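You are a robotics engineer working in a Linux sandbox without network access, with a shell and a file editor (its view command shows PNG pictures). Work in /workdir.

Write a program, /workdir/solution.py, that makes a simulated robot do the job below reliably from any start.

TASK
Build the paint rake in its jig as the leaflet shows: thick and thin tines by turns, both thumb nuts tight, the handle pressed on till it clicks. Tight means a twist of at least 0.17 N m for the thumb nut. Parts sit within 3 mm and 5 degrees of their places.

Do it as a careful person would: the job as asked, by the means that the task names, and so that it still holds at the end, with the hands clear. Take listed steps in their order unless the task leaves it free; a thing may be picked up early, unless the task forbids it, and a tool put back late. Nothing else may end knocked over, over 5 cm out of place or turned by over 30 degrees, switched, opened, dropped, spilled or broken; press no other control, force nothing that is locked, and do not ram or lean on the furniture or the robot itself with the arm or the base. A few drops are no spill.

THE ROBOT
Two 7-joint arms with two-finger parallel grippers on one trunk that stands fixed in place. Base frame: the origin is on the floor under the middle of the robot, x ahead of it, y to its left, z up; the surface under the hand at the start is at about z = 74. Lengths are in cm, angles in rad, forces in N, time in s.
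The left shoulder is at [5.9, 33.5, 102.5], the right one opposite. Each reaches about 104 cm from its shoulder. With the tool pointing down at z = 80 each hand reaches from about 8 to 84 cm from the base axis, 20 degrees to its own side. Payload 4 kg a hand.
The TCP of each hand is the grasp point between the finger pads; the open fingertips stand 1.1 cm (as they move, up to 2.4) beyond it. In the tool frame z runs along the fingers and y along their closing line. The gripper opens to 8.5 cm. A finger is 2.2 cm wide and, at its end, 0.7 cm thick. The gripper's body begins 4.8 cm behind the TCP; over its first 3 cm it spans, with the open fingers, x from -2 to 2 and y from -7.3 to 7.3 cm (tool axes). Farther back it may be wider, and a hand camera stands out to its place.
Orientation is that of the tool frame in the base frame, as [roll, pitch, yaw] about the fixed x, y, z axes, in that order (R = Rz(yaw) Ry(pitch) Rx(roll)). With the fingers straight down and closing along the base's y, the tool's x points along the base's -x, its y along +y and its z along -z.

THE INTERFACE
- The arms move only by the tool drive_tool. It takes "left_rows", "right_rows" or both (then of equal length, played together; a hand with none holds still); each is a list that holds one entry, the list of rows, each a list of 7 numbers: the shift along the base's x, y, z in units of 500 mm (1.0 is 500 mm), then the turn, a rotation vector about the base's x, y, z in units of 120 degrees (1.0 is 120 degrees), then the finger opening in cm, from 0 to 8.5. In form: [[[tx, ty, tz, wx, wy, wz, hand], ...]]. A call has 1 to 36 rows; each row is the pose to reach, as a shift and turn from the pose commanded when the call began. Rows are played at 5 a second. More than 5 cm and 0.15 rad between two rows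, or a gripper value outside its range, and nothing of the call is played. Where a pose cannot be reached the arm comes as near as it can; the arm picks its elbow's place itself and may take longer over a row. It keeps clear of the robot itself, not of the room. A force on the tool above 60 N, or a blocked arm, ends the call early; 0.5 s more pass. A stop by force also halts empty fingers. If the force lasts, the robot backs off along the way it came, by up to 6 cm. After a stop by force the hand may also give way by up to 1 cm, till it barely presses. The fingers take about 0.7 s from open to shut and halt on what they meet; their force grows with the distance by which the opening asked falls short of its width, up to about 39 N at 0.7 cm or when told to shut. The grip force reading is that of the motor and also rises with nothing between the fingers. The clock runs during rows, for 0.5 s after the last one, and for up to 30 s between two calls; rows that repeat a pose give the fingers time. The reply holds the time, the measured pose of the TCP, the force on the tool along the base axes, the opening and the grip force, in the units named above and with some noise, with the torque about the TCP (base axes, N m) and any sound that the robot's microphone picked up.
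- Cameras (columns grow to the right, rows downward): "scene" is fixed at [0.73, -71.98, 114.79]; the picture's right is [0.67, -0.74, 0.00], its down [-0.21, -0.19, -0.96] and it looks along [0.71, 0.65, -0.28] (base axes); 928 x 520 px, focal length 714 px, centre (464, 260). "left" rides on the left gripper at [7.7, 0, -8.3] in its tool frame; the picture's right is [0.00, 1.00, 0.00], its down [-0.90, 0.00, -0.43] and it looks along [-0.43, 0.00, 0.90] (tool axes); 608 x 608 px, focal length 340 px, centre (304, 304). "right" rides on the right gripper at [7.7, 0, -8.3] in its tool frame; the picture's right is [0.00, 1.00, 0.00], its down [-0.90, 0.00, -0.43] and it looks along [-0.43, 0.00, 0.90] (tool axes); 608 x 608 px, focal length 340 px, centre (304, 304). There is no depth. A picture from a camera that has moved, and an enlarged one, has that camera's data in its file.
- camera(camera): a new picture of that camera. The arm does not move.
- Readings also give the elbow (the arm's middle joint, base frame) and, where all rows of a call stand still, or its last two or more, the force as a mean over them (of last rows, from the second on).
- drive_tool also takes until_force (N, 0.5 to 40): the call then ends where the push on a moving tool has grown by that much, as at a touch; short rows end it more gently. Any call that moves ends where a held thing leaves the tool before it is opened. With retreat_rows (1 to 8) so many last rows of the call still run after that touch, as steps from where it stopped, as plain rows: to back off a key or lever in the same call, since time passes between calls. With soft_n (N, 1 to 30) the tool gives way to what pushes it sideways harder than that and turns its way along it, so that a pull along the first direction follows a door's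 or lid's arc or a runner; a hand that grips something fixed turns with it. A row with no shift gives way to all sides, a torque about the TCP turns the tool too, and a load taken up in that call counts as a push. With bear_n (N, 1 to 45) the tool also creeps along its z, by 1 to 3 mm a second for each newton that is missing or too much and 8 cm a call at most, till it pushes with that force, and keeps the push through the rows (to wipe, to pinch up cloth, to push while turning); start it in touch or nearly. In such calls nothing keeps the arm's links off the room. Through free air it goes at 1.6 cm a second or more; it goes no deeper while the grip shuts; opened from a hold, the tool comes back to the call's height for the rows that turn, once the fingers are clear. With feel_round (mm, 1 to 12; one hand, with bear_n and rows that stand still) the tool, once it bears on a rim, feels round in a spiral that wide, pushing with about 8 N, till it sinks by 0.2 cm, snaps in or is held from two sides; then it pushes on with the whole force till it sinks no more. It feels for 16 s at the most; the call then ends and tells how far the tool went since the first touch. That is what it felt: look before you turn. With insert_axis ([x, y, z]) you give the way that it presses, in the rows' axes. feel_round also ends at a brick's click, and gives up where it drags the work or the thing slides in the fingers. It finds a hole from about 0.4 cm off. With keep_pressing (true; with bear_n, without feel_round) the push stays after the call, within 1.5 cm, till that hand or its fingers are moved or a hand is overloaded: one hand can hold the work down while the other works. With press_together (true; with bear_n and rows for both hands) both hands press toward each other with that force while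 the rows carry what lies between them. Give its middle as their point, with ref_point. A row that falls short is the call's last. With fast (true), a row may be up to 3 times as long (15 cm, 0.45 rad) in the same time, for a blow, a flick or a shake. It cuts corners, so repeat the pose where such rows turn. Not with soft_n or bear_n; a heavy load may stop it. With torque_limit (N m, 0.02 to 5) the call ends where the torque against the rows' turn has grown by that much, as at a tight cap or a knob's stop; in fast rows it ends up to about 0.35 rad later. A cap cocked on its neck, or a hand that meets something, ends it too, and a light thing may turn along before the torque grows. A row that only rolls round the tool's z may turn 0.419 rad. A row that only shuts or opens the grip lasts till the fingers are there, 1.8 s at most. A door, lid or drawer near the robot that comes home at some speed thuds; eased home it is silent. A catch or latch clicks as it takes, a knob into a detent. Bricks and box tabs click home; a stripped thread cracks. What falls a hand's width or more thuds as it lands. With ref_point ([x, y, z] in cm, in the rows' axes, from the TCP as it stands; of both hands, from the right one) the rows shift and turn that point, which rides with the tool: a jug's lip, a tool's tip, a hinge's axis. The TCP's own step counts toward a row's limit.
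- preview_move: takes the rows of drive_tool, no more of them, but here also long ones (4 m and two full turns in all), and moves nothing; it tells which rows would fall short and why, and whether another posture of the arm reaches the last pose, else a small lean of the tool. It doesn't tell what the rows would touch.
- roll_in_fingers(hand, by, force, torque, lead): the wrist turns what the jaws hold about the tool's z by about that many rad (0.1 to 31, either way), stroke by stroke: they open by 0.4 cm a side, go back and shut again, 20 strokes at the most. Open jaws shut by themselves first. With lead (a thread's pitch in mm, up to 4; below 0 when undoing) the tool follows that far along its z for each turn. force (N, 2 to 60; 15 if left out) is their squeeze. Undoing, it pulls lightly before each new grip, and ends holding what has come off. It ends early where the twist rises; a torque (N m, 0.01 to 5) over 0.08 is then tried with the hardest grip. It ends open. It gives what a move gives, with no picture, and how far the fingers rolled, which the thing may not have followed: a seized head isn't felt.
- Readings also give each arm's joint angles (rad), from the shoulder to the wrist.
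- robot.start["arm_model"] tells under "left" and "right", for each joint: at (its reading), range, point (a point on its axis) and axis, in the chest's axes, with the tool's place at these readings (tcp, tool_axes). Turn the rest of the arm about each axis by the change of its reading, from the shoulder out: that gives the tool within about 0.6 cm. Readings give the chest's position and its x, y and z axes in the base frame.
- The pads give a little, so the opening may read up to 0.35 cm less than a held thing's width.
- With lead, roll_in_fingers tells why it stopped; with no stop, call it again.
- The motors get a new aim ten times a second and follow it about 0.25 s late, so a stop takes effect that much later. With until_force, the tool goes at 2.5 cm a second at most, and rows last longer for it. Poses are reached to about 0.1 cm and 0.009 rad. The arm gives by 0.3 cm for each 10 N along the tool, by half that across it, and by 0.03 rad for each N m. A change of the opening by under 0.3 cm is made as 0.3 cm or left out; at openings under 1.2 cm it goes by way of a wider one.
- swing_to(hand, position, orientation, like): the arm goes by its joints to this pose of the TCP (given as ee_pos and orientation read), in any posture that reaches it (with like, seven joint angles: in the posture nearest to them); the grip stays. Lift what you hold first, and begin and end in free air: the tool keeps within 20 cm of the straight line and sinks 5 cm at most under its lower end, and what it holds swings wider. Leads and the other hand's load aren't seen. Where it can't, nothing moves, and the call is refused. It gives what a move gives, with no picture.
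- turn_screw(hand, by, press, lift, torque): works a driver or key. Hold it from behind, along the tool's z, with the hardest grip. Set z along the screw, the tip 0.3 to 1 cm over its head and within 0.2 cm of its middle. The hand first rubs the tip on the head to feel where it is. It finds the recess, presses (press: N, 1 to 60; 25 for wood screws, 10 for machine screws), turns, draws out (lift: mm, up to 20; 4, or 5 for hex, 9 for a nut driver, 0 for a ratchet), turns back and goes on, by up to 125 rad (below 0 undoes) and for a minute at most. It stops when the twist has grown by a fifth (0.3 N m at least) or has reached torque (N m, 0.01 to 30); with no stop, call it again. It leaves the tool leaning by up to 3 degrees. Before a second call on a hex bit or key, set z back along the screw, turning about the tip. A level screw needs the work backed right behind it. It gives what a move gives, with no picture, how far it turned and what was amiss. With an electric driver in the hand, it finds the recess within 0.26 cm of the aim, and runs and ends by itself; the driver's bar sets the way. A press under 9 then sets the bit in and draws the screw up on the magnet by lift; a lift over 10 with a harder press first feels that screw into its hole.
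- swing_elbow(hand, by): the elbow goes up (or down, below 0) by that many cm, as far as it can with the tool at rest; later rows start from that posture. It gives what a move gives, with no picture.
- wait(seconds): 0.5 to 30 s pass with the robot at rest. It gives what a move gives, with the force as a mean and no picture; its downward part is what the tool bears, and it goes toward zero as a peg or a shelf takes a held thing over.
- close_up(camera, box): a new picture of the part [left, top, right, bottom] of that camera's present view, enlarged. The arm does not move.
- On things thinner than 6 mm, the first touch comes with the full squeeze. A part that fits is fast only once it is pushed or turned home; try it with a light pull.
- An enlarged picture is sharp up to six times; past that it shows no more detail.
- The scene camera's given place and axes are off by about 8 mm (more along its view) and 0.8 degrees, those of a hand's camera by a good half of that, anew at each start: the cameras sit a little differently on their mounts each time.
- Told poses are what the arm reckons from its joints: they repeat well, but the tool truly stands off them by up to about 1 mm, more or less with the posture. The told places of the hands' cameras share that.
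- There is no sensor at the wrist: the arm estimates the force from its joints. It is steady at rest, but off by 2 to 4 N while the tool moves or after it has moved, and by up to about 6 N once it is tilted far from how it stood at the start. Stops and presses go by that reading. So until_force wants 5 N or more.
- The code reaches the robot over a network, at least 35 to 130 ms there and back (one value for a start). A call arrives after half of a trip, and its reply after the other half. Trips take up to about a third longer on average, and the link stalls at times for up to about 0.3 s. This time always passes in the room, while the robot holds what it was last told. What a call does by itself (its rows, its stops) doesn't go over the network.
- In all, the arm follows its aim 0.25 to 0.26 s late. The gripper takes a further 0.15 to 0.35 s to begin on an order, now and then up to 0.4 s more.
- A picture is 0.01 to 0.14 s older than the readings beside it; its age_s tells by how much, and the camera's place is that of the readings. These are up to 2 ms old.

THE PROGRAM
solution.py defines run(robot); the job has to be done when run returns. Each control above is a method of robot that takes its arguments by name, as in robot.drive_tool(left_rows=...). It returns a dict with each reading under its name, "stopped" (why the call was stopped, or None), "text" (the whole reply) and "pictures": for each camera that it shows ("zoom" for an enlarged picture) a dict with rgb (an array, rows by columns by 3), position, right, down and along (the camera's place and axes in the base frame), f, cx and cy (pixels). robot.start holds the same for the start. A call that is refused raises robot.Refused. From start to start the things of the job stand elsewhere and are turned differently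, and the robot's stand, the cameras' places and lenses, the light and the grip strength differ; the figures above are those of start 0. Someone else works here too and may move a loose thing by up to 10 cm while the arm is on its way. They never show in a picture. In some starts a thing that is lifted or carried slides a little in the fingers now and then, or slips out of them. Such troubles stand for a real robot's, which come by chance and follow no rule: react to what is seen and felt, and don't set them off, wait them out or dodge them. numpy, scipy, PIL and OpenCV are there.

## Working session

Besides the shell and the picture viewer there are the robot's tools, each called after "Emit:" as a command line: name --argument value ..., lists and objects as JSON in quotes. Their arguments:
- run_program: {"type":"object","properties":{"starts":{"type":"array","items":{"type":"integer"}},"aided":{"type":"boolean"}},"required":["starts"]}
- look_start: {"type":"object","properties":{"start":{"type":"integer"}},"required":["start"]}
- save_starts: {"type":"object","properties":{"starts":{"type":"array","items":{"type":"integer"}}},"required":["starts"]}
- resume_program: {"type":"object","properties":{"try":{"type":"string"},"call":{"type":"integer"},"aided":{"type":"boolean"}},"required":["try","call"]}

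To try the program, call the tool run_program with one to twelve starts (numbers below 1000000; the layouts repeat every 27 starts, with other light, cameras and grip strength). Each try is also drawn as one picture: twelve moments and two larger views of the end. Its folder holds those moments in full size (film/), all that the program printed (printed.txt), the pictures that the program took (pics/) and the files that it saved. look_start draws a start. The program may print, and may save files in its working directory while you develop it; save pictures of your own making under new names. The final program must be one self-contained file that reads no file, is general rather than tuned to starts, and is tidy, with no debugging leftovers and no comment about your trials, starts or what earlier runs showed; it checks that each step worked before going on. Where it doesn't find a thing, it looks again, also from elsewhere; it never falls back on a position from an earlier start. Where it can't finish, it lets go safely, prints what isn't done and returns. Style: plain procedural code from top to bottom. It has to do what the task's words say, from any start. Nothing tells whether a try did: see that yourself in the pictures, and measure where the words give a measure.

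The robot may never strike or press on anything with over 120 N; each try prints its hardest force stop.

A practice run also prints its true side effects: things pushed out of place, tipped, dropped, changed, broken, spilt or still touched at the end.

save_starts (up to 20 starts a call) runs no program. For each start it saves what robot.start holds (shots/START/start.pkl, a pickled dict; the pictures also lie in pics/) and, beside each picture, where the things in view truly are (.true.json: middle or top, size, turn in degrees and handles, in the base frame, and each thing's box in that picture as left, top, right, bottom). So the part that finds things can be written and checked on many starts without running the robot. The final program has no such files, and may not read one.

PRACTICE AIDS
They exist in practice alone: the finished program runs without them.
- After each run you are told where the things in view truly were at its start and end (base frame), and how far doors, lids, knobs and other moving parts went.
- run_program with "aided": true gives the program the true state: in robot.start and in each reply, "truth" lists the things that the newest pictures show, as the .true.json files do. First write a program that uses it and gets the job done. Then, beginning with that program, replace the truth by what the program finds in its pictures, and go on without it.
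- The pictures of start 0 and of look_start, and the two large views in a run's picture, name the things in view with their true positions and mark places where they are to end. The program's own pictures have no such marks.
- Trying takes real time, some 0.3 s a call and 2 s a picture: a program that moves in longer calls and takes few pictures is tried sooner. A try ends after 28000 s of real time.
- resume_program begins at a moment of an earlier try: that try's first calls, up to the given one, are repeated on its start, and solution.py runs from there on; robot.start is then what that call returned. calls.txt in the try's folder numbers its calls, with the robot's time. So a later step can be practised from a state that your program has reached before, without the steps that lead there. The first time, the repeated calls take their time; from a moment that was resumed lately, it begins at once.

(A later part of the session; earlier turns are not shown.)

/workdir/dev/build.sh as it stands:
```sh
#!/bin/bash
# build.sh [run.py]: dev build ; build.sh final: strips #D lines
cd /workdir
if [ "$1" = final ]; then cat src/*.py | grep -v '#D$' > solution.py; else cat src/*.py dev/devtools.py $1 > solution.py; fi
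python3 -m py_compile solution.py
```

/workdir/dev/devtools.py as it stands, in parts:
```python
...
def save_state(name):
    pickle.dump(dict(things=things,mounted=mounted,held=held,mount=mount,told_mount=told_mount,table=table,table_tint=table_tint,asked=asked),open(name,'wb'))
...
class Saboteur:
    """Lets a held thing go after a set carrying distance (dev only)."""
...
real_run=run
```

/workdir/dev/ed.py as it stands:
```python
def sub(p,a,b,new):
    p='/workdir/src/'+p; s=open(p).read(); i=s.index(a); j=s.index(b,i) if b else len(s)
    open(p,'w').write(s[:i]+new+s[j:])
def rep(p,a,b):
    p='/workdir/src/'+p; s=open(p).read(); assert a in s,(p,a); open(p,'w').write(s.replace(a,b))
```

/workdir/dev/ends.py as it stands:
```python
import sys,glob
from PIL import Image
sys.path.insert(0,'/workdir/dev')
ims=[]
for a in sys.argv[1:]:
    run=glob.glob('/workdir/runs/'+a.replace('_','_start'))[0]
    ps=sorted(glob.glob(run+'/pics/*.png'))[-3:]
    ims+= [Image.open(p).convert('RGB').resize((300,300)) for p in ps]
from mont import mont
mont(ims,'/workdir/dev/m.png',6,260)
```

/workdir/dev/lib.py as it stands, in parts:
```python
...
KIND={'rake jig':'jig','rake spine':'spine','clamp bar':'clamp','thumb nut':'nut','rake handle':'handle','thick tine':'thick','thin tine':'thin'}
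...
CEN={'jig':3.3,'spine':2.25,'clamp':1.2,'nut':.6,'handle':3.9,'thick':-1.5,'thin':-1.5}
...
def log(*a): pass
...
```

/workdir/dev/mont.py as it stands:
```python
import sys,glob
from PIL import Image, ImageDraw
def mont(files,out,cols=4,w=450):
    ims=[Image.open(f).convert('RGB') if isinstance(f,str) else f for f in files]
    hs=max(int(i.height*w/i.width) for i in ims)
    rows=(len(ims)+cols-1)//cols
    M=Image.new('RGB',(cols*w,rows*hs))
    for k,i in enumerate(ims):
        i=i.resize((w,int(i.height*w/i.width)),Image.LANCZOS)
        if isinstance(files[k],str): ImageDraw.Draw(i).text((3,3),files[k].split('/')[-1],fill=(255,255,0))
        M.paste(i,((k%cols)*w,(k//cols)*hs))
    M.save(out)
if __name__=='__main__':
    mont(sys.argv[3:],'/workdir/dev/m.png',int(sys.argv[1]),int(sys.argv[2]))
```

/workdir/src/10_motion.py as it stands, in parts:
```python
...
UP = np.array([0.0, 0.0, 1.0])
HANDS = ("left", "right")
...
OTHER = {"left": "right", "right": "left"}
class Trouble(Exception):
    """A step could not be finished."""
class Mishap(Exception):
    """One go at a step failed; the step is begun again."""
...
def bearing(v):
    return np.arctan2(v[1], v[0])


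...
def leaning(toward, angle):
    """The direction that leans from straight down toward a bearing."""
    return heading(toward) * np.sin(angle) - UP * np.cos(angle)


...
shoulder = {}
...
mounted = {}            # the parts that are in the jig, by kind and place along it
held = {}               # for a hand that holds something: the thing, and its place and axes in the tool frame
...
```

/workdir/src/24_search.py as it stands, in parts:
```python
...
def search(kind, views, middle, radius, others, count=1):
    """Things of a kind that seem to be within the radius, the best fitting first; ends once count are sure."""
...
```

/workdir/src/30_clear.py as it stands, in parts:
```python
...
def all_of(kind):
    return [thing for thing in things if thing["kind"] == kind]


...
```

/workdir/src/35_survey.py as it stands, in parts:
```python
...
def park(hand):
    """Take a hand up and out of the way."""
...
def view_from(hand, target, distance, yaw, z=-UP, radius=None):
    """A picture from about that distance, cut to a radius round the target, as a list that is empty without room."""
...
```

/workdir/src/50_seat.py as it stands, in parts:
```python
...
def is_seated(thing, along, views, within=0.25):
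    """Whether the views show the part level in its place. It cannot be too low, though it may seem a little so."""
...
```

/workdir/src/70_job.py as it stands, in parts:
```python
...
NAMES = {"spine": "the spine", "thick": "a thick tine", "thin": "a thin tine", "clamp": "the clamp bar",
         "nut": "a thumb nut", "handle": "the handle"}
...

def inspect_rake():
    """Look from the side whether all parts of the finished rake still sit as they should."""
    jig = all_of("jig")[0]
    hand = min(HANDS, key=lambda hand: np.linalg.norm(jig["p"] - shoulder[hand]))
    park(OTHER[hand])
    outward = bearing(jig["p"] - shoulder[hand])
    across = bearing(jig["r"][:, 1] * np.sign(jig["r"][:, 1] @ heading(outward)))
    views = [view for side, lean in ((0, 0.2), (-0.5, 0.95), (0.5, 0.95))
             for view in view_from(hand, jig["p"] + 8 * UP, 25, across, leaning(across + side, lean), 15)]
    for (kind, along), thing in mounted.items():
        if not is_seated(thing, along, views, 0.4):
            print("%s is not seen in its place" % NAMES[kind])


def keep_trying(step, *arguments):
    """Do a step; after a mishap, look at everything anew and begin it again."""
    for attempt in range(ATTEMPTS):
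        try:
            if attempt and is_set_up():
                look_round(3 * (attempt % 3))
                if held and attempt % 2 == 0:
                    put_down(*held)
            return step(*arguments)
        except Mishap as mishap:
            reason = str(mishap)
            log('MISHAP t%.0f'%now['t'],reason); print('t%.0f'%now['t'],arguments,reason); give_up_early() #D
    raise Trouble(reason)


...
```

```bash
cd /workdir; cut -c1-130 runs/033_start51/log.txt; cut -c1-150 runs/033_start51/elbow.txt; python3 dev/ends.py 033_51; python3 - <<'EOF'
import glob,sys
sys.path.insert(0,'/workdir/dev')
from mont import mont
from PIL import Image
mont([Image.open(p).convert('RGB') for p in sorted(glob.glob('/workdir/runs/033_start51/pics/*.png'))[-3:]],'/workdir/dev/m.png',3,480)
EOF
```

```text
t1123 look spine p [53.27  0.88 79.62] d [-0.18  0.06 -0.22] rot [ 0.52  0.19 -0.15] s0.80 n53 #0
t1123 look thick p [47.08 -2.56 81.03] d [ 0.02  0.08 -0.22] rot [-0.01 -0.19  0.  ] s0.74 n23 #1
t1123 look thick p [51.28 -0.21 81.12] d [-0.08  0.09 -0.13] rot [0.42 0.08 0.  ] s0.75 n23 #2
t1123 look thick p [55.53  2.04 81.05] d [0.05 0.03 0.02] rot [ 0.43  0.09 -0.  ] s0.74 n21 #3
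t1123 look thick p [59.77  4.39 81.05] d [-0.02 -0.    0.02] rot [0.15 0.06 0.  ] s0.65 n23 #4
t1123 look thin p [49.38 -1.58 81.44] d [ 0.05 -0.12  0.28] rot [-0.27 -0.12  0.  ] s0.49 n6 #5
t1123 look thin p [53.39  0.86 80.93] d [-0.05 -0.01  0.02] rot [-0.01  0.09 -0.  ] s0.70 n17 #6
t1123 look thin p [57.66  3.24 80.94] d [-0.08  0.05 -0.12] rot [ 0.13  0.13 -0.  ] s0.70 n17 #7
t1123 look clamp p [53.35  0.97 82.04] d [ 0.09  0.05 -0.04] rot [-0.41 -0.44 -0.06] s0.85 n103 #8
t1123 look nut p [44.33 -3.99 83.03] d [-0.06 -0.07 -0.2 ] rot [-0.09 -0.28  0.01] s0.73 n185 #9
t1123 look nut p [62.41  5.79 82.99] d [ 0.14  0.01 -0.18] rot [-0.29  0.36 -0.05] s0.69 n201 #10
t1123 look handle p [53.36  0.94 82.98] d [ 0.09  0.01 -0.13] rot [ 0.15 -0.28 -0.06] s0.80 n186 #11
drive 1121 left [50.  7. 97.] z [ 0.1 -0.2 -1. ] elbow [ 24.  29. 140.] sw 9 tw -0.59 [ 0.3  0.4 -0.3  1.6  0.   1.   0.5]
drive 1123 left [51. 16. 89.] z [-0.  -0.8 -0.6] elbow [ 32.  56. 126.] sw 40 tw -1.37 [-0.7  1.  -0.9  1.8 -0.4  0.7  1.5]
drive 1125 left [51. 20. 92.] z [-0.  -0.8 -0.6] elbow [ 29.  57. 128.] sw 39 tw -1.50 [-0.8  0.9 -0.9  1.7 -0.4  0.9  1.5]
drive 1126 left [51. 20. 99.] z [ 0.  -0.8 -0.6] elbow [ 26.  55. 132.] sw 36 tw -1.50 [-0.8  0.8 -0.9  1.7 -0.4  1.   1.4]
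drive 1129 left [ 42.  40. 102.] z [-0. -0. -1.] elbow [ 12.  42. 143.] sw 14 tw -1.75 [-0.9  0.3 -0.8  1.7  0.2  1.2  1.5]
```

View /workdir/dev/m.png

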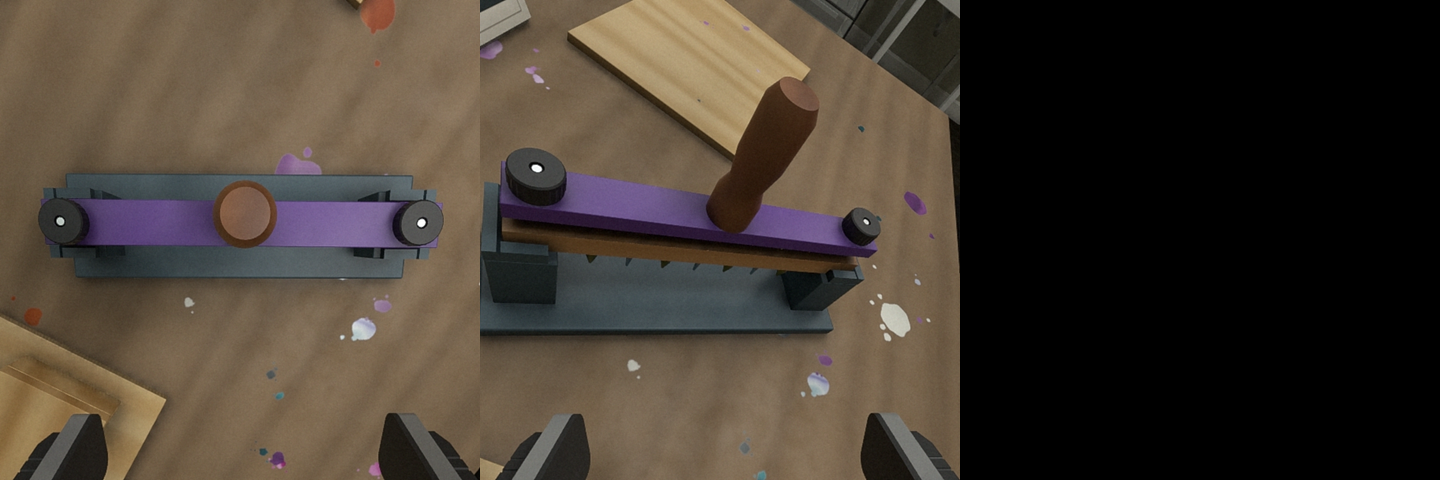

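```bash
cd /workdir; cat > /tmp/e.py <<'EOF'
exec(open('/workdir/dev/ed.py').read())
sub('70_job.py','def inspect_rake','def keep_trying','''def inspect_rake():
    """Look whether the clamp bar, the nuts and the handle, which cover the rest, still sit as they should."""
    jig = all_of("jig")[0]
    hand = min(HANDS, key=lambda hand: np.linalg.norm(jig["p"] - shoulder[hand]))
    park(OTHER[hand])
    outward = bearing(jig["p"] - shoulder[hand])
    views = [view for side in (-1.2, 0, 1.2)
             for view in view_from(hand, jig["p"] + 9 * UP, 27, outward + side / 2, leaning(outward + side, 0.4), 15)]
    for (kind, along), thing in mounted.items():
        if kind in ("clamp", "nut", "handle") and not is_seated(thing, along, views, 0.4):
            raise Mishap("%s is not seen in its place" % NAMES[kind])


''')
EOF
python3 /tmp/e.py
cat > /tmp/w.py <<'EOF'
import glob,re,numpy as np
for f in sorted(glob.glob('/workdir/runs/03[12]*/elbow.txt')):
    E={'left':[],'right':[]}
    for l in open(f):
        h=l.split()[2]; e=np.array(re.search(r'elbow \[(.*?)\]',l).group(1).split(),float); E[h].append(np.append(e,float(l.split()[1])))
    L=np.array(E['left']);R=np.array(E['right'])
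    print(f[14:25],'Lmax y',L[L[:,1].argmax()],'Rmin y',R[R[:,1].argmin()],'minz',L[:,2].min(),R[:,2].min())
EOF
python3 /tmp/w.py
python3 - <<'EOF'
import sys
sys.path.insert(0,'/workdir/dev')
from mont import mont
from PIL import Image
mont([Image.open(f'/workdir/shots/{s}/pics/000_scene.png').convert('RGB') for s in (20,23,10,17)],'/workdir/dev/m.png',2,700)
EOF
```

```text
031_start56 Lmax y [ 33.  37. 134.  40.] Rmin y [ 30. -59. 125. 225.] minz 122.0 114.0
031_start58 Lmax y [ 24.  43. 139. 973.] Rmin y [ 24. -51. 136. 982.] minz 123.0 116.0
031_start72 Lmax y [ 23.  39. 140. 933.] Rmin y [ 34. -43. 132.   9.] minz 122.0 120.0
031_start74 Lmax y [ 21.  43. 141. 999.] Rmin y [ 38. -47. 126. 397.] minz 121.0 117.0
032_start49 Lmax y [ 33.  39. 134.  42.] Rmin y [  26.  -55.  132. 1135.] minz 127.0 117.0
032_start50 Lmax y [ 33.  38. 134.  40.] Rmin y [  23.  -51.  136. 1106.] minz 122.0 118.0
032_start51 Lmax y [ 31.  40. 136. 932.] Rmin y [ 34. -43. 132.   9.] minz 128.0 120.0
032_start52 Lmax y [ 19.  41. 142. 972.] Rmin y [  31.  -41.  135. 1027.] minz 113.0 117.0
032_start53 Lmax y [ 35.  43. 132.  42.] Rmin y [ 12. -40. 144. 174.] minz 122.0 117.0
032_start61 Lmax y [ 35.  44. 131.  41.] Rmin y [ 33. -38. 134.   8.] minz 120.0 119.0
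032_start63 Lmax y [ 24.  43. 139. 997.] Rmin y [  24.  -51.  136. 1008.] minz 128.0 115.0
032_start64 Lmax y [ 36.  43. 131. 322.] Rmin y [ 13. -36. 144.   6.] minz 127.0 116.0
```

View /workdir/dev/m.png

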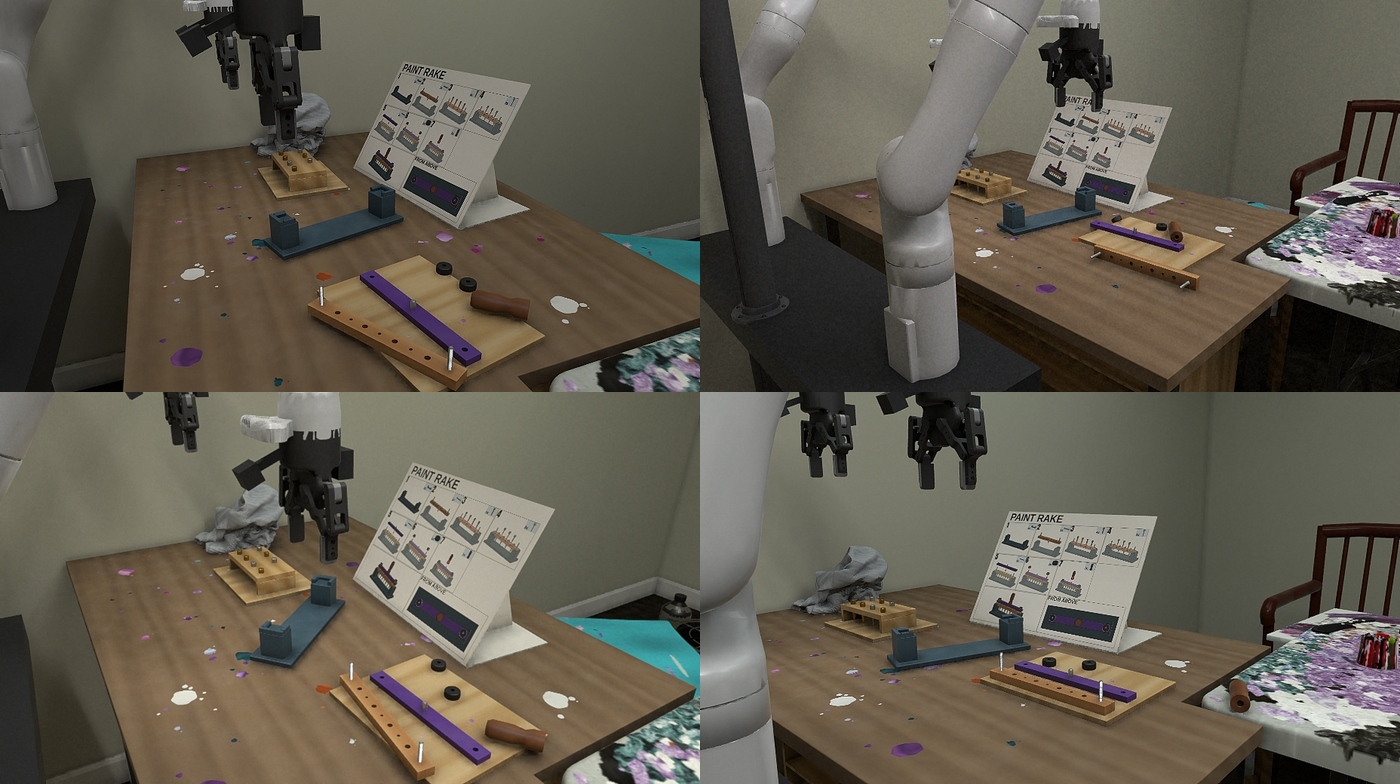

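```bash
cd /workdir; cat > dev/mv.py <<'EOF'
exec(open('/workdir/dev/lib.py').read())
import re
def alltruth(s):
    out=[]
    for cam in ('scene','left','right'):
        for t in json.load(open(f'/workdir/shots/{s%27}/pics/000_{cam}.true.json'))['things']:
            if t['name'] in KIND and not any(np.allclose(t['centre'],c) for _,c in out): out.append((KIND[t['name']],np.array(t['centre'])))
    return out
for f in sorted(glob.glob('/workdir/runs/0%s*/log.txt'%sys.argv[1])):
    s=int(re.search(r'start(\d+)',f).group(1)); S=[]
    for l in open(f):
        if l.startswith('=====') and S: break
        m=re.match(r'\s+stock (\w+) \[(.*?)\] \[(.*?)\]',l)
        if m and m.group(1) in CEN: S.append((m.group(1),np.array(m.group(2).split(),float)+CEN[m.group(1)]*np.array(m.group(3).split(),float)))
    if not S: continue
    bad=[]
    for k,c in alltruth(s):
        d=[(np.linalg.norm(p-c),p) for kk,p in S if kk==k]
        if not d or min(x[0] for x in d)>0.6: bad.append((k,c,min(d,key=lambda x:x[0])[1] if d else None))
    print(f[14:25],len(S),bad)
EOF
python3 dev/mv.py '[123]'
```

```text
017_start27 13 []
017_start28 13 []
017_start30 12 [('thin', array([67.5, 44.6, 77.6]), array([62.44, 35.87, 77.53])), ('thin', array([67.5, 35.8, 77.6]), array([62.44, 35.87, 77.53]))]
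017_start32 13 []
024_start33 13 []
024_start35 13 []
024_start37 13 []
024_start38 26 []
027_start39 13 []
027_start40 13 []
027_start41 13 []
027_start42 13 []
028_start40 13 []
028_start43 13 []
028_start44 13 []
029_start45 13 []
029_start46 13 []
029_start47 13 []
029_start48 13 []
030_start20 13 []
030_start47 13 []
031_start56 13 []
031_start58 13 []
031_start72 13 []
031_start74 13 []
032_start49 13 []
032_start50 13 []
032_start51 13 []
032_start52 13 []
032_start53 13 []
032_start61 13 []
032_start63 13 []
032_start64 13 []
```

```bash
cd /workdir; for r in 031_start56 032_start61 032_start64 027_start41 017_start32 017_start28; do echo == $r; grep -B4 -m1 'slipped\|not seen in the fingers' runs/$r/log.txt | cut -c1-330 | grep -v ' look '; done; grep -A22 'slipped' runs/032_start64/log.txt | grep -v 'stock \(leaf\|board\|nut\|handle\|clamp\)' | cut -c1-170
```

```text
== 031_start56
  grasp right handle colour [np.float32(0.76)] cost 3.3 z [-0. -0. -1.] tips [-1.   -0.06  1.08] gap 4.4
  call drive_tool {'until_force': 10} t 1093.4 right [ 45.18 -16.07  76.63] F [1.6 0.9 4.1] op 4.45  []
  call drive_tool {} t 1097.5 right [ 45.14 -16.11  79.64] F [-0.6 -0.3 -0.8] op 0.0 stopped in row 2 (right hand): the held thing left the tool; ['stopped in row 2 (right hand): the held thing left the tool; the commanded pose is now the measured one']
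MISHAP t1098 the handle slipped out of the fingers
== 032_start61
  call drive_tool {'until_force': 10} t 447.5 right [ 59.86 -26.15  77.41] F [2.1 0.2 1.2] op 4.24  []
t451 hold clamp p [ 59.76 -26.11  78.02] d [-0.02 -0.07 -0.01] rot [-0.23  0.12 -0.05] s0.34 n92 #63
t451 hold clamp p [ 60.09 -26.32  78.26] d [-0.23  0.26 -0.27] rot [  2.59 -12.5   -1.37] s0.65 n101 #64
  call drive_tool {} t 452.4 right [ 59.44 -25.36  80.93] F [ 0.6 -0.3  0.6] op 0.0 stopped in row 1 (right hand): the held thing left the tool; ['stopped in row 1 (right hand): the held thing left the tool; the commanded pose is now the measured one']
MISHAP t452 the clamp slipped out of the fingers
== 032_start64
  grasp left thick colour [np.float32(0.92), np.float32(0.0)] cost 0.2 z [-0. -0. -1.] tips [-0.03 -0.01  0.16] gap 2.8
  call drive_tool {'until_force': 10} t 323.9 left [62.39 44.53 81.61] F [ 0.2 -1.5 -0.4] op 2.75  []
t327 hold thick p [62.43 44.51 84.02] d [0.01 0.05 0.  ] rot [-1.47  0.13 -0.01] s0.82 n75 #37
  call drive_tool {} t 330.2 left [52.54  8.29 90.58] F [ 0.3 -1.  -0.7] op 0.0 stopped in row 11 (left hand): the held thing left the tool; ['heard: thud', 'stopped in row 11 (left hand): the held thing left the tool; the commanded pose is now the measured one']
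MISHAP t330 the thick slipped out of the fingers
== 027_start41
  call drive_tool {'until_force': 10} t 95.6 right [ 53.94 -25.97  77.35] F [2.4 1.7 2.2] op 4.24  []
t99 hold spine p [ 53.97 -26.    77.79] d [-0.04  0.01 -0.  ] rot [ 0.07 -0.09  0.04] s0.87 n183 #2
  call drive_tool {} t 100.8 right [ 53.99 -26.03  91.65] F [ 0.5 -1.4 -0.6] op 0.0 stopped in row 3 (right hand): the held thing left the tool; ['heard: thud', 'stopped in row 3 (right hand): the held thing left the tool; the commanded pose is now the measured one']
MISHAP t101 the spine slipped out of the fingers
== 017_start32
  call drive_tool {'until_force': 8} t 233.5 left [57.4  30.18 81.51] F [ 0.7 -0.7 -0.6] op 2.8  []
t237 hold thick p [57.36 30.1  83.96] d [-0.01  0.08 -0.01] rot [-1.    0.13  0.  ] s0.82 n75 #24
  call drive_tool {} t 238.8 left [48.7  10.06 90.72] F [-0.3  0.4 -1. ] op 0.0 stopped in row 7 (left hand): the held thing left the tool;  ['stopped in row 7 (left hand): the held thing left the tool; the commanded pose is now the measured one']
MISHAP t239 the thick slipped out of the fingers
== 017_start28
  call drive_tool {'until_force': 8} t 332.5 right [ 61.21 -26.8   77.41] F [1.5 0.4 0.9] op 4.2  []
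t336 hold clamp p [ 61.13 -26.75  77.89] d [-0.   -0.03 -0.  ] rot [-0.11  0.25 -0.69] s0.36 n110 #59
MISHAP t336 the clamp is not seen in the fingers
MISHAP t330 the thick slipped out of the fingers
  stock rack [65.39 37.96 73.9 ] [0. 0. 1.] yaw90 s0.75
  stock jig [50.81  2.16 73.93] [-0.  0.  1.] yaw40 s0.83
  stock spine [50.73  2.13 79.67] [-0.  0.  1.] yaw40 s0.87
  stock thick [52.56  3.67 80.95] [ 0.   -0.01  1.  ] yaw40 s0.85
  stock thick [45.26 -2.51 80.99] [ 0.01 -0.    1.  ] yaw40 s0.86
  stock thick [48.96  0.57 80.97] [-0.   -0.01  1.  ] yaw40 s0.85
  stock thick [48.65 19.13 74.6 ] [-0.92  0.38  0.1 ] yaw-68 s0.79
  stock thin [67.42 44.55 78.96] [-0.01 -0.01  1.  ] yaw-1 s0.80
  stock thin [62.39 35.75 79.02] [-0.01 -0.02  1.  ] yaw1 s0.77
  stock thin [67.39 35.75 79.05] [-0.01 -0.02  1.  ] yaw-0 s0.76
t407 look thick p [48.64 19.13 74.54] d [-0.01  0.   -0.06] rot [-0.15 -0.2   0.07] s0.86 n106 #38
t408 look thick p [48.63 19.14 74.51] d [-0.01  0.01 -0.03] rot [0.04 0.19 0.03] s0.88 n213 #39
  grasp left thick colour [np.float32(0.89), np.float32(0.0)] cost 3.6 z [-0. -0. -1.] tips [-0.21 -0.02 -1.54] gap 2.3
  call drive_tool {'until_force': 10} t 412.8 left [49.97 18.59 76.53] F [-0.7  0.5  0.2] op 2.32  []
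t416 hold thick p [48.6  19.11 79.52] d [-0.02 -0.01 -0.  ] rot [-0.03  0.16  0.26] s0.82 n48 #40
t421 hold thick p [48.04  0.03 90.03] d [-0.   -0.01  0.  ] rot [-0.01  0.1   0.13] s0.81 n48 #41
```

```bash
cd /workdir; cat > dev/r8.py <<'EOF'
MAX_MISHAPS=14
real_lay_in=lay_in
def lay_in(kind,along):
    if kind==STOP_AT: raise Trouble('dev end')
    real_lay_in(kind,along)
def run(bot):
    rng=np.random.default_rng(int(abs(bot.start['pictures']['scene']['position'][0])*1e4)+SEED)
    sab=Saboteur(bot); count={'drops':0}
    def nxt(kind):
        if rng.random()<CHANCE.get(kind,0) and count['drops']<DROPS and not any(t.get('dropped') for t,_,_ in held.values()):
            count['drops']+=1
            return rng.uniform(2,FAR.get(kind,38))
    sab.next=nxt
    real_run(sab); save_state('state.pkl')
SEED=1; DROPS=6; STOP_AT='clamp'; FAR={}; CHANCE=dict(thick=.5,thin=.6)
EOF
dev/build.sh dev/r8.py
```

```text
(no output)
```

Emit:
run_program --starts '[54,55,57,59,62,65]'

```text
start 54: the program ran to its end; ended at 1078 s after 642 calls; force stops 0; side effects: none; picture: runs/034_start54/film.png
truly, at the start (base frame, cm): rake jig middle [60.5, 6.4, 77.3], turned 173.0 degrees; rake spine middle [53.3, -31.8, 77.1], turned -93.0 degrees; thick tine middle [57.5, 21.4, 77.6], turned -90.0 degrees; thick tine middle [57.5, 34.6, 77.6], turned -90.0 degrees; thin tine middle [62.5, 25.8, 77.6], turned -90.0 degrees; thick tine middle [62.5, 30.2, 77.6], turned -90.0 degrees; thin tine middle [57.5, 25.8, 77.6], turned -90.0 degrees; thick tine middle [57.5, 30.2, 77.6], turned -90.0 degrees; clamp bar middle [59.1, -32.2, 76.1], turned -93.0 degrees; thumb nut middle [69.7, -20.4, 75.5], turned -20.0 degrees; thumb nut middle [71.7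, -26.3, 75.2], turned -156.0 degrees; rake handle middle [65.2, -41.7, 76.3], turned 52.0 degrees; parts board middle [60.5, 28.0, 76.5], turned -90.0 degrees; parts board middle [60.8, -32.3, 74.4], turned -93.0 degrees; paint-stained t-shirt middle [66.0, 53.5, 79.4], its own corners (two of the hem, then the upper outer ends) [[68.1, 62.9, 74.2], [67.7, 59.2, 74.1], [58.2, 63.3, 76.1], [64.4, 63.0, 74.2]], the middle of its top edge [66.2, 48.6, 83.9], 12% lying open
truly, at the end (base frame, cm): rake jig middle [51.6, 7.5, 77.3], turned 173.0 degrees; rake spine middle [51.6, 7.4, 82.0], turned 173.0 degrees; thick tine middle [58.8, 6.6, 79.7], turned -54.0 degrees; thin tine middle [62.6, 34.6, 77.6], turned -90.0 degrees; thick tine middle [49.3, 7.7, 79.7], turned -45.0 degrees; thin tine middle [62.6, 25.8, 77.6], turned -90.0 degrees; thin tine middle [57.5, 25.8, 77.6], turned -90.0 degrees; thick tine middle [51.1, 9.9, 75.7], turned -153.0 degrees; clamp bar middle [59.1, -32.2, 76.1], turned -93.0 degrees; thumb nut middle [69.7, -20.4, 75.5], turned -20.0 degrees; thumb nut middle [71.7, -26.3, 75.2], turned -156.0 degrees; rake handle middle [64.9, -41.5, 76.3], turned 140.0 degrees; parts board middle [60.6, 28.0, 76.5], turned -90.0 degrees; parts board middle [60.8, -32.3, 74.4], turned -93.0 degrees; paint-stained t-shirt middle [66.0, 53.5, 79.4], its own corners (two of the hem, then the upper outer ends) [[68.1, 62.9, 74.2], [67.7, 59.2, 74.1], [58.2, 63.3, 76.1], [64.4, 63.0, 74.2]], the middle of its top edge [66.2, 48.6, 83.9], 12% lying open
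drop thick [58. 21. 87.]
t181 ('thick', -7.2) the thick slipped out of the fingers
drop thick [57. 30. 87.]
t300 ('thick', -2.4) the thick slipped out of the fingers
drop thick [49.  3. 90.]
t412 ('thick', 2.4) the thick slipped out of the fingers
t517 ('thick', 7.2) the thick is not where it was
t596 ('thick', 7.2) the thick is not where it was
t675 ('thick', 7.2) the thick is not where it was
t755 ('thick', 7.2) the thick is not where it was
t835 ('thick', 7.2) the thick is not where it was
t918 ('thick', 7.2) the thick is not where it was
t993 ('thick', 7.2) the thick is not where it was
t1072 ('thick', 7.2) the thick is not where it was
Stopped: the thick is not where it was. Not done: put in a thick tine; put in a thin tine; put in a thin tine; put in a thin tine; lay the clamp bar on; screw a thumb nut on; screw a thumb nut on; tighten the thumb nuts; press the handle on; slide the jig back to its place; look the rake over.

start 55: the program ran to its end; ended at 1030 s after 725 calls; force stops 0; side effects: none; picture: runs/034_start55/film.png
truly, at the start (base frame, cm): rake jig middle [55.8, -0.8, 77.3], turned 17.0 degrees; rake spine middle [55.3, -23.1, 77.1], turned 102.0 degrees; thick tine middle [57.5, 26.4, 77.6], turned -90.0 degrees; thin tine middle [62.5, 39.6, 77.6], turned -90.0 degrees; thick tine middle [57.5, 39.6, 77.6], turned -90.0 degrees; thin tine middle [62.5, 30.8, 77.6], turned -90.0 degrees; thick tine middle [62.5, 35.2, 77.6], turned -90.0 degrees; thin tine middle [57.5, 30.8, 77.6], turned -90.0 degrees; thick tine middle [57.5, 35.2, 77.6], turned -90.0 degrees; clamp bar middle [61.1, -26.8, 76.1], turned -86.0 degrees; thumb nut middle [66.4, -14.0, 75.5], turned 169.0 degrees; thumb nut middle [71.7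, -24.6, 75.5], turned 132.0 degrees; rake handle middle [72.0, -35.9, 76.3], turned -33.0 degrees; parts board middle [60.5, 33.0, 76.5], turned -90.0 degrees; parts board middle [62.8, -26.7, 74.4], turned -86.0 degrees
truly, at the end (base frame, cm): rake jig middle [54.1, -1.2, 77.3], turned 18.0 degrees; rake spine middle [54.2, -1.2, 82.0], turned 18.0 degrees; thick tine middle [56.5, -0.5, 79.7], turned -38.0 degrees; thin tine middle [54.1, -1.2, 79.7], turned 72.0 degrees; thick tine middle [51.9, -1.9, 79.7], turned -31.0 degrees; thin tine middle [49.6, -2.7, 79.7], turned -19.0 degrees; thick tine middle [61.0, 1.0, 79.7], turned -107.0 degrees; thin tine middle [58.7, 0.3, 79.7], turned -42.0 degrees; thick tine middle [47.4, -3.5, 79.7], turned -42.0 degrees; clamp bar middle [61.1, -26.8, 76.1], turned -86.0 degrees; thumb nut middle [66.4, -14.0, 75.5], turned 169.0 degrees; thumb nut middle [71.7, -24.6, 75.5], turned 132.0 degrees; rake handle middle [44.0, -20.3, 75.4], turned -88.0 degrees; parts board middle [60.5, 33.0, 76.5], turned -90.0 degrees; parts board middle [62.8, -26.7, 74.4], turned -86.0 degrees; paint-stained t-shirt middle [66.0, 58.5, 79.4], its own corners (two of the hem, then the upper outer ends) [[68.1, 67.9, 74.2], [67.7, 64.2, 74.1], [58.2, 68.3, 76.1], [64.4, 68.0, 74.2]], the middle of its top edge [66.2, 53.6, 83.9], 12% lying open
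drop thick [47.  6. 90.]
t152 ('thick', -7.2) the thick slipped out of the fingers
drop thick [56. 22. 88.]
t237 ('thick', -7.2) the thick slipped out of the fingers
drop thick [49.  6. 90.]
t491 ('thick', 7.2) the thick slipped out of the fingers
drop thin [46.  2. 90.]
t631 ('thin', -4.8) the thin slipped out of the fingers
drop thin [56. 22. 89.]
t778 ('thin', 0.0) the thin slipped out of the fingers
Stopped: dev end. Not done: lay the clamp bar on; screw a thumb nut on; screw a thumb nut on; tighten the thumb nuts; press the handle on; slide the jig back to its place; look the rake over.

start 57: the program ran to its end; ended at 1152 s after 807 calls; force stops 0; side effects: none; picture: runs/034_start57/film.png
truly, at the start (base frame, cm): rake jig middle [63.9, 13.5, 77.3], turned 143.0 degrees; rake spine middle [58.7, -22.4, 77.1], turned -89.0 degrees; thick tine middle [62.5, 31.4, 77.6], turned -90.0 degrees; thin tine middle [67.5, 44.6, 77.6], turned -90.0 degrees; thick tine middle [62.5, 44.6, 77.6], turned -90.0 degrees; thin tine middle [67.5, 35.8, 77.6], turned -90.0 degrees; thick tine middle [67.5, 40.2, 77.6], turned -90.0 degrees; thin tine middle [62.5, 35.8, 77.6], turned -90.0 degrees; thick tine middle [62.5, 40.2, 77.6], turned -90.0 degrees; clamp bar middle [65.6, -20.7, 76.1], turned -95.0 degrees; thumb nut middle [71.9, -8.9, 75.5], turned 9.0 degrees; thumb nut middle [71.1, -16.8, 75.5], turned -100.0 degrees; rake handle middle [81.2, -29.9, 75.4], turned 147.0 degrees; parts board middle [67.3, -20.8, 74.4], turned -95.0 degrees; parts board middle [65.5, 38.0, 76.5], turned -90.0 degrees
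truly, at the end (base frame, cm): rake jig middle [57.3, 4.4, 77.3], turned 144.0 degrees; rake spine middle [57.3, 4.5, 82.0], turned 144.0 degrees; thick tine middle [51.5, 8.7, 79.7], turned 134.0 degrees; thin tine middle [57.3, 4.5, 79.7], turned -82.0 degrees; thick tine middle [55.4, 5.9, 79.7], turned -157.0 degrees; thin tine middle [53.4, 7.3, 79.7], turned -133.0 degrees; clamp bar middle [65.6, -20.7, 76.1], turned -95.0 degrees; thumb nut middle [71.9, -8.9, 75.5], turned 9.0 degrees; thumb nut middle [71.1, -16.8, 75.5], turned -100.0 degrees; rake handle middle [81.2, -29.9, 75.4], turned 147.0 degrees; parts board middle [65.5, 38.0, 76.5], turned -90.0 degrees; parts board middle [67.3, -20.8, 74.4], turned -95.0 degrees; paint-stained t-shirt middle [71.0, 63.5, 79.4], its own corners (two of the hem, then the upper outer ends) [[73.1, 72.8, 74.2], [72.8, 69.2, 74.1], [63.2, 73.3, 76.1], [69.4, 73.0, 74.2]], the middle of its top edge [71.2, 58.6, 83.9], 12% lying open
drop thick [58.  8. 91.]
t181 ('thick', -7.2) the thick slipped out of the fingers
drop thick [62. 40. 87.]
t291 ('thick', -2.4) the thick slipped out of the fingers
drop thick [56. 15. 91.]
t376 ('thick', -2.4) the thick slipped out of the fingers
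t458 ('thick', -2.4) the thick slipped out of the fingers
drop thick [58. 26. 89.]
t545 ('thick', -2.4) the thick slipped out of the fingers
drop thick [50.  2. 89.]
t652 ('thick', -2.4) the thick slipped out of the fingers
drop thin [53. 12. 91.]
t972 ('thin', 0.0) the thin slipped out of the fingers
Stopped: dev end. Not done: lay the clamp bar on; screw a thumb nut on; screw a thumb nut on; tighten the thumb nuts; press the handle on; slide the jig back to its place; look the rake over.

start 59: the program ran to its end; ended at 1271 s after 831 calls; force stops 0; side effects: none; picture: runs/034_start59/film.png
truly, at the start (base frame, cm): rake jig middle [58.1, 6.1, 77.3], turned -3.0 degrees; rake spine middle [47.6, -33.9, 75.0], turned 83.0 degrees; thick tine middle [57.5, 21.4, 77.6], turned -90.0 degrees; thin tine middle [62.5, 34.6, 77.6], turned -90.0 degrees; thick tine middle [57.5, 34.6, 77.6], turned -90.0 degrees; thin tine middle [62.5, 25.8, 77.6], turned -90.0 degrees; thick tine middle [62.5, 30.2, 77.6], turned -90.0 degrees; thin tine middle [57.5, 25.8, 77.6], turned -90.0 degrees; thick tine middle [57.5, 30.2, 77.6], turned -90.0 degrees; clamp bar middle [60.9, -29.9, 76.1], turned -94.0 degrees; thumb nut middle [70.4, -18.1, 75.5], turned 15.0 degrees; thumb nut middle [67.7, -26.9, 75.5], turned -58.0 degrees; rake handle middle [72.1, -37.6, 76.1], turned -2.0 degrees; parts board middle [60.5, 28.0, 76.5], turned -90.0 degrees; parts board middle [62.6, -30.1, 74.4], turned -94.0 degrees; leaflet middle [87.9, -8.1, 87.3], turned -89.0 degrees
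truly, at the end (base frame, cm): rake jig middle [51.0, 6.5, 77.3], turned -2.0 degrees; rake spine middle [50.9, 4.2, 80.8], turned -2.0 degrees; thick tine middle [58.2, 4.7, 81.0], turned 15.0 degrees; thin tine middle [62.5, 34.6, 77.6], turned -90.0 degrees; thick tine middle [48.6, 5.8, 81.2], turned 16.0 degrees; thin tine middle [62.5, 25.8, 77.6], turned -90.0 degrees; thick tine middle [53.4, 5.4, 81.2], turned 16.0 degrees; thin tine middle [57.5, 25.8, 77.6], turned -90.0 degrees; thick tine middle [46.4, -15.3, 74.5], turned 101.0 degrees; clamp bar middle [60.9, -29.9, 76.1], turned -94.0 degrees; thumb nut middle [70.4, -18.1, 75.5], turned 15.0 degrees; thumb nut middle [67.7, -26.9, 75.5], turned -58.0 degrees; rake handle middle [72.1, -37.6, 76.1], turned -2.0 degrees; parts board middle [60.5, 28.0, 76.5], turned -90.0 degrees; parts board middle [62.6, -30.1, 74.4], turned -94.0 degrees; paint-stained t-shirt middle [66.0, 53.5, 79.4], its own corners (two of the hem, then the upper outer ends) [[68.1, 62.9, 74.2], [67.7, 59.2, 74.1], [58.2, 63.3, 76.1], [64.4, 63.0, 74.2]], the middle of its top edge [66.2, 48.6, 83.9], 12% lying open
drop thick [46.  7. 91.]
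t235 ('thick', -2.4) the thick slipped out of the fingers
drop thick [48.  2. 90.]
t352 ('thick', 2.4) the thick slipped out of the fingers
drop thick [47. 11. 90.]
t492 ('thick', 7.2) the thick slipped out of the fingers
drop thick [44.  1. 94.]
t609 ('thick', 7.2) the thick slipped out of the fingers
The left arm keeps its posture: a call was refused: it found no way there; nothing moved
The left arm keeps its posture: a call was refused: it found no way there; nothing moved
t778 ('thick', 7.2) the spine is not where it was
t850 ('thick', 7.2) the spine is not where it was
t936 ('thick', 7.2) the thick is not where it was
t1056 ('thick', 7.2) the spine is not where it was
t1142 ('thick', 7.2) the thick is not where it was
t1252 ('thick', 7.2) the spine is not where it was
Stopped: the spine is not where it was. Not done: put in a thick tine; put in a thin tine; put in a thin tine; put in a thin tine; lay the clamp bar on; screw a thumb nut on; screw a thumb nut on; tighten the thumb nuts; press the handle on; slide the jig back to its place; look the rake over.

start 62: the program ran to its end; ended at 1509 s after 985 calls; force stops 0; side effects: none; picture: runs/034_start62/film.png
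truly, at the start (base frame, cm): rake jig middle [59.3, 0.0, 77.3], turned 59.0 degrees; rake spine middle [62.0, -33.5, 77.1], turned -84.0 degrees; thick tine middle [62.5, 21.4, 77.6], turned -90.0 degrees; thin tine middle [67.5, 34.6, 77.6], turned -90.0 degrees; thick tine middle [62.5, 34.6, 77.6], turned -90.0 degrees; thin tine middle [67.5, 25.8, 77.6], turned -90.0 degrees; thick tine middle [67.5, 30.2, 77.6], turned -90.0 degrees; thin tine middle [62.5, 25.8, 77.6], turned -90.0 degrees; thick tine middle [62.5, 30.2, 77.6], turned -90.0 degrees; clamp bar middle [67.8, -32.9, 76.1], turned -84.0 degrees; thumb nut middle [77.0, -25.4, 75.5], turned 105.0 degrees; thumb nut middle [75.2, -30.0, 75.5], turned -84.0 degrees; rake handle middle [74.8, -35.7, 76.3], turned -98.0 degrees; parts board middle [65.5, 28.0, 76.5], turned -90.0 degrees; parts board middle [69.4, -32.7, 74.4], turned -84.0 degrees; paint-stained t-shirt middle [71.0, 53.5, 79.4], its own corners (two of the hem, then the upper outer ends) [[73.1, 62.9, 74.2], [72.7, 59.2, 74.1], [63.2, 63.4, 76.1], [69.4, 63.0, 74.2]], the middle of its top edge [71.1, 48.6, 83.9], 12% lying open
truly, at the end (base frame, cm): rake jig middle [56.8, -4.4, 77.3], turned 60.0 degrees; rake spine middle [56.8, -4.3, 82.0], turned -120.0 degrees; thick tine middle [53.2, -10.6, 79.7], turned -166.0 degrees; thin tine middle [54.4, -8.5, 79.7], turned -93.0 degrees; thick tine middle [58.0, -2.2, 79.7], turned -175.0 degrees; thin tine middle [59.2, -0.2, 79.7], turned -106.0 degrees; thick tine middle [55.5, -6.4, 79.7], turned -171.0 degrees; thin tine middle [56.7, -4.3, 79.7], turned -106.0 degrees; thick tine middle [60.3, 1.9, 79.7], turned -73.0 degrees; clamp bar middle [67.8, -32.9, 76.1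], turned -84.0 degrees; thumb nut middle [77.0, -25.4, 75.5], turned 105.0 degrees; thumb nut middle [75.2, -30.0, 75.5], turned -84.0 degrees; rake handle middle [74.5, -35.6, 76.3], turned 174.0 degrees; parts board middle [65.4, 28.0, 76.5], turned -90.0 degrees; paint-stained t-shirt middle [71.0, 53.5, 79.4], its own corners (two of the hem, then the upper outer ends) [[73.1, 62.9, 74.2], [72.7, 59.2, 74.1], [63.2, 63.4, 76.1], [69.4, 63.0, 74.2]], the middle of its top edge [71.1, 48.6, 83.9], 12% lying open; parts board middle [69.4, -32.7, 74.4], turned -84.0 degrees
drop thick [59. -0. 91.]
t209 ('thick', -2.4) the thick slipped out of the fingers
drop thick [50.  4. 84.]
t359 ('thick', 7.2) the thick slipped out of the fingers
drop thin [61. 15. 88.]
t500 ('thin', -4.8) the thin slipped out of the fingers
drop thin [64. 16. 88.]
t610 ('thin', -4.8) the thin slipped out of the fingers
drop thin [64. 20. 89.]
t790 ('thin', -4.8) the thin slipped out of the fingers
drop thin [48.  2. 85.]
t992 ('thin', -4.8) the thin slipped out of the fingers
t1354 ('thin', 4.8) the thin is not where it was
Stopped: dev end. Not done: lay the clamp bar on; screw a thumb nut on; screw a thumb nut on; tighten the thumb nuts; press the handle on; slide the jig back to its place; look the rake over.

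start 65: the program ran to its end; ended at 1052 s after 740 calls; force stops 0; side effects: none; picture: runs/034_start65/film.png
truly, at the start (base frame, cm): rake jig middle [54.4, 9.7, 77.3], turned -9.0 degrees; rake spine middle [55.9, -36.3, 77.1], turned 99.0 degrees; thick tine middle [57.5, 26.4, 77.6], turned -90.0 degrees; thin tine middle [62.5, 39.6, 77.6], turned -90.0 degrees; thick tine middle [57.5, 39.6, 77.6], turned -90.0 degrees; thin tine middle [62.5, 30.8, 77.6], turned -90.0 degrees; thick tine middle [62.5, 35.2, 77.6], turned -90.0 degrees; thin tine middle [57.5, 30.8, 77.6], turned -90.0 degrees; thick tine middle [57.5, 35.2, 77.6], turned -90.0 degrees; clamp bar middle [61.7, -25.1, 76.1], turned -87.0 degrees; thumb nut middle [68.2, -12.5, 75.5], turned 139.0 degrees; thumb nut middle [66.3, -18.4, 75.5], turned 108.0 degrees; rake handle middle [67.8, -28.7, 76.3], turned -81.0 degrees; parts board middle [60.5, 33.0, 76.5], turned -90.0 degrees; parts board middle [63.4, -25.0, 74.4], turned -87.0 degrees; leaflet middle [87.7, -0.7, 87.3], turned -93.0 degrees
truly, at the end (base frame, cm): rake jig middle [49.4, 10.5, 77.3], turned -8.0 degrees; rake spine middle [49.5, 10.5, 82.0], turned -8.0 degrees; thick tine middle [56.6, 9.5, 79.7], turned 167.0 degrees; thin tine middle [44.8, 11.2, 79.7], turned -51.0 degrees; thick tine middle [51.9, 10.1, 79.7], turned -60.0 degrees; thin tine middle [54.3, 9.8, 79.7], turned -54.0 degrees; thick tine middle [42.4, 11.6, 79.7], turned -74.0 degrees; thin tine middle [49.6, 10.5, 79.7], turned -57.0 degrees; thick tine middle [47.1, 10.8, 79.7], turned -119.0 degrees; clamp bar middle [61.7, -25.1, 76.1], turned -87.0 degrees; thumb nut middle [68.2, -12.5, 75.5], turned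 139.0 degrees; thumb nut middle [66.3, -18.4, 75.5], turned 108.0 degrees; rake handle middle [67.5, -28.8, 76.3], turned -169.0 degrees; parts board middle [60.5, 33.0, 76.5], turned -90.0 degrees; paint-stained t-shirt middle [66.0, 58.5, 79.4], its own corners (two of the hem, then the upper outer ends) [[68.1, 67.9, 74.2], [67.7, 64.2, 74.1], [58.2, 68.3, 76.1], [64.4, 68.0, 74.2]], the middle of its top edge [66.2, 53.6, 83.9], 12% lying open; parts board middle [63.4, -25.0, 74.4], turned -87.0 degrees
drop thick [57.  9. 88.]
t177 ('thick', -7.2) the thick slipped out of the fingers
drop thick [45. 11. 91.]
t322 ('thick', -2.4) the thick slipped out of the fingers
drop thick [49. 17. 90.]
t409 ('thick', -2.4) the thick slipped out of the fingers
drop thick [51. 17. 88.]
t582 ('thick', 7.2) the thick slipped out of the fingers
drop thick [42.  4. 91.]
t698 ('thick', 7.2) the thick slipped out of the fingers
drop thick [42. 12. 93.]
t823 ('thick', 7.2) the thick slipped out of the fingers
Stopped: dev end. Not done: lay the clamp bar on; screw a thumb nut on; screw a thumb nut on; tighten the thumb nuts; press the handle on; slide the jig back to its place; look the rake over.
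```

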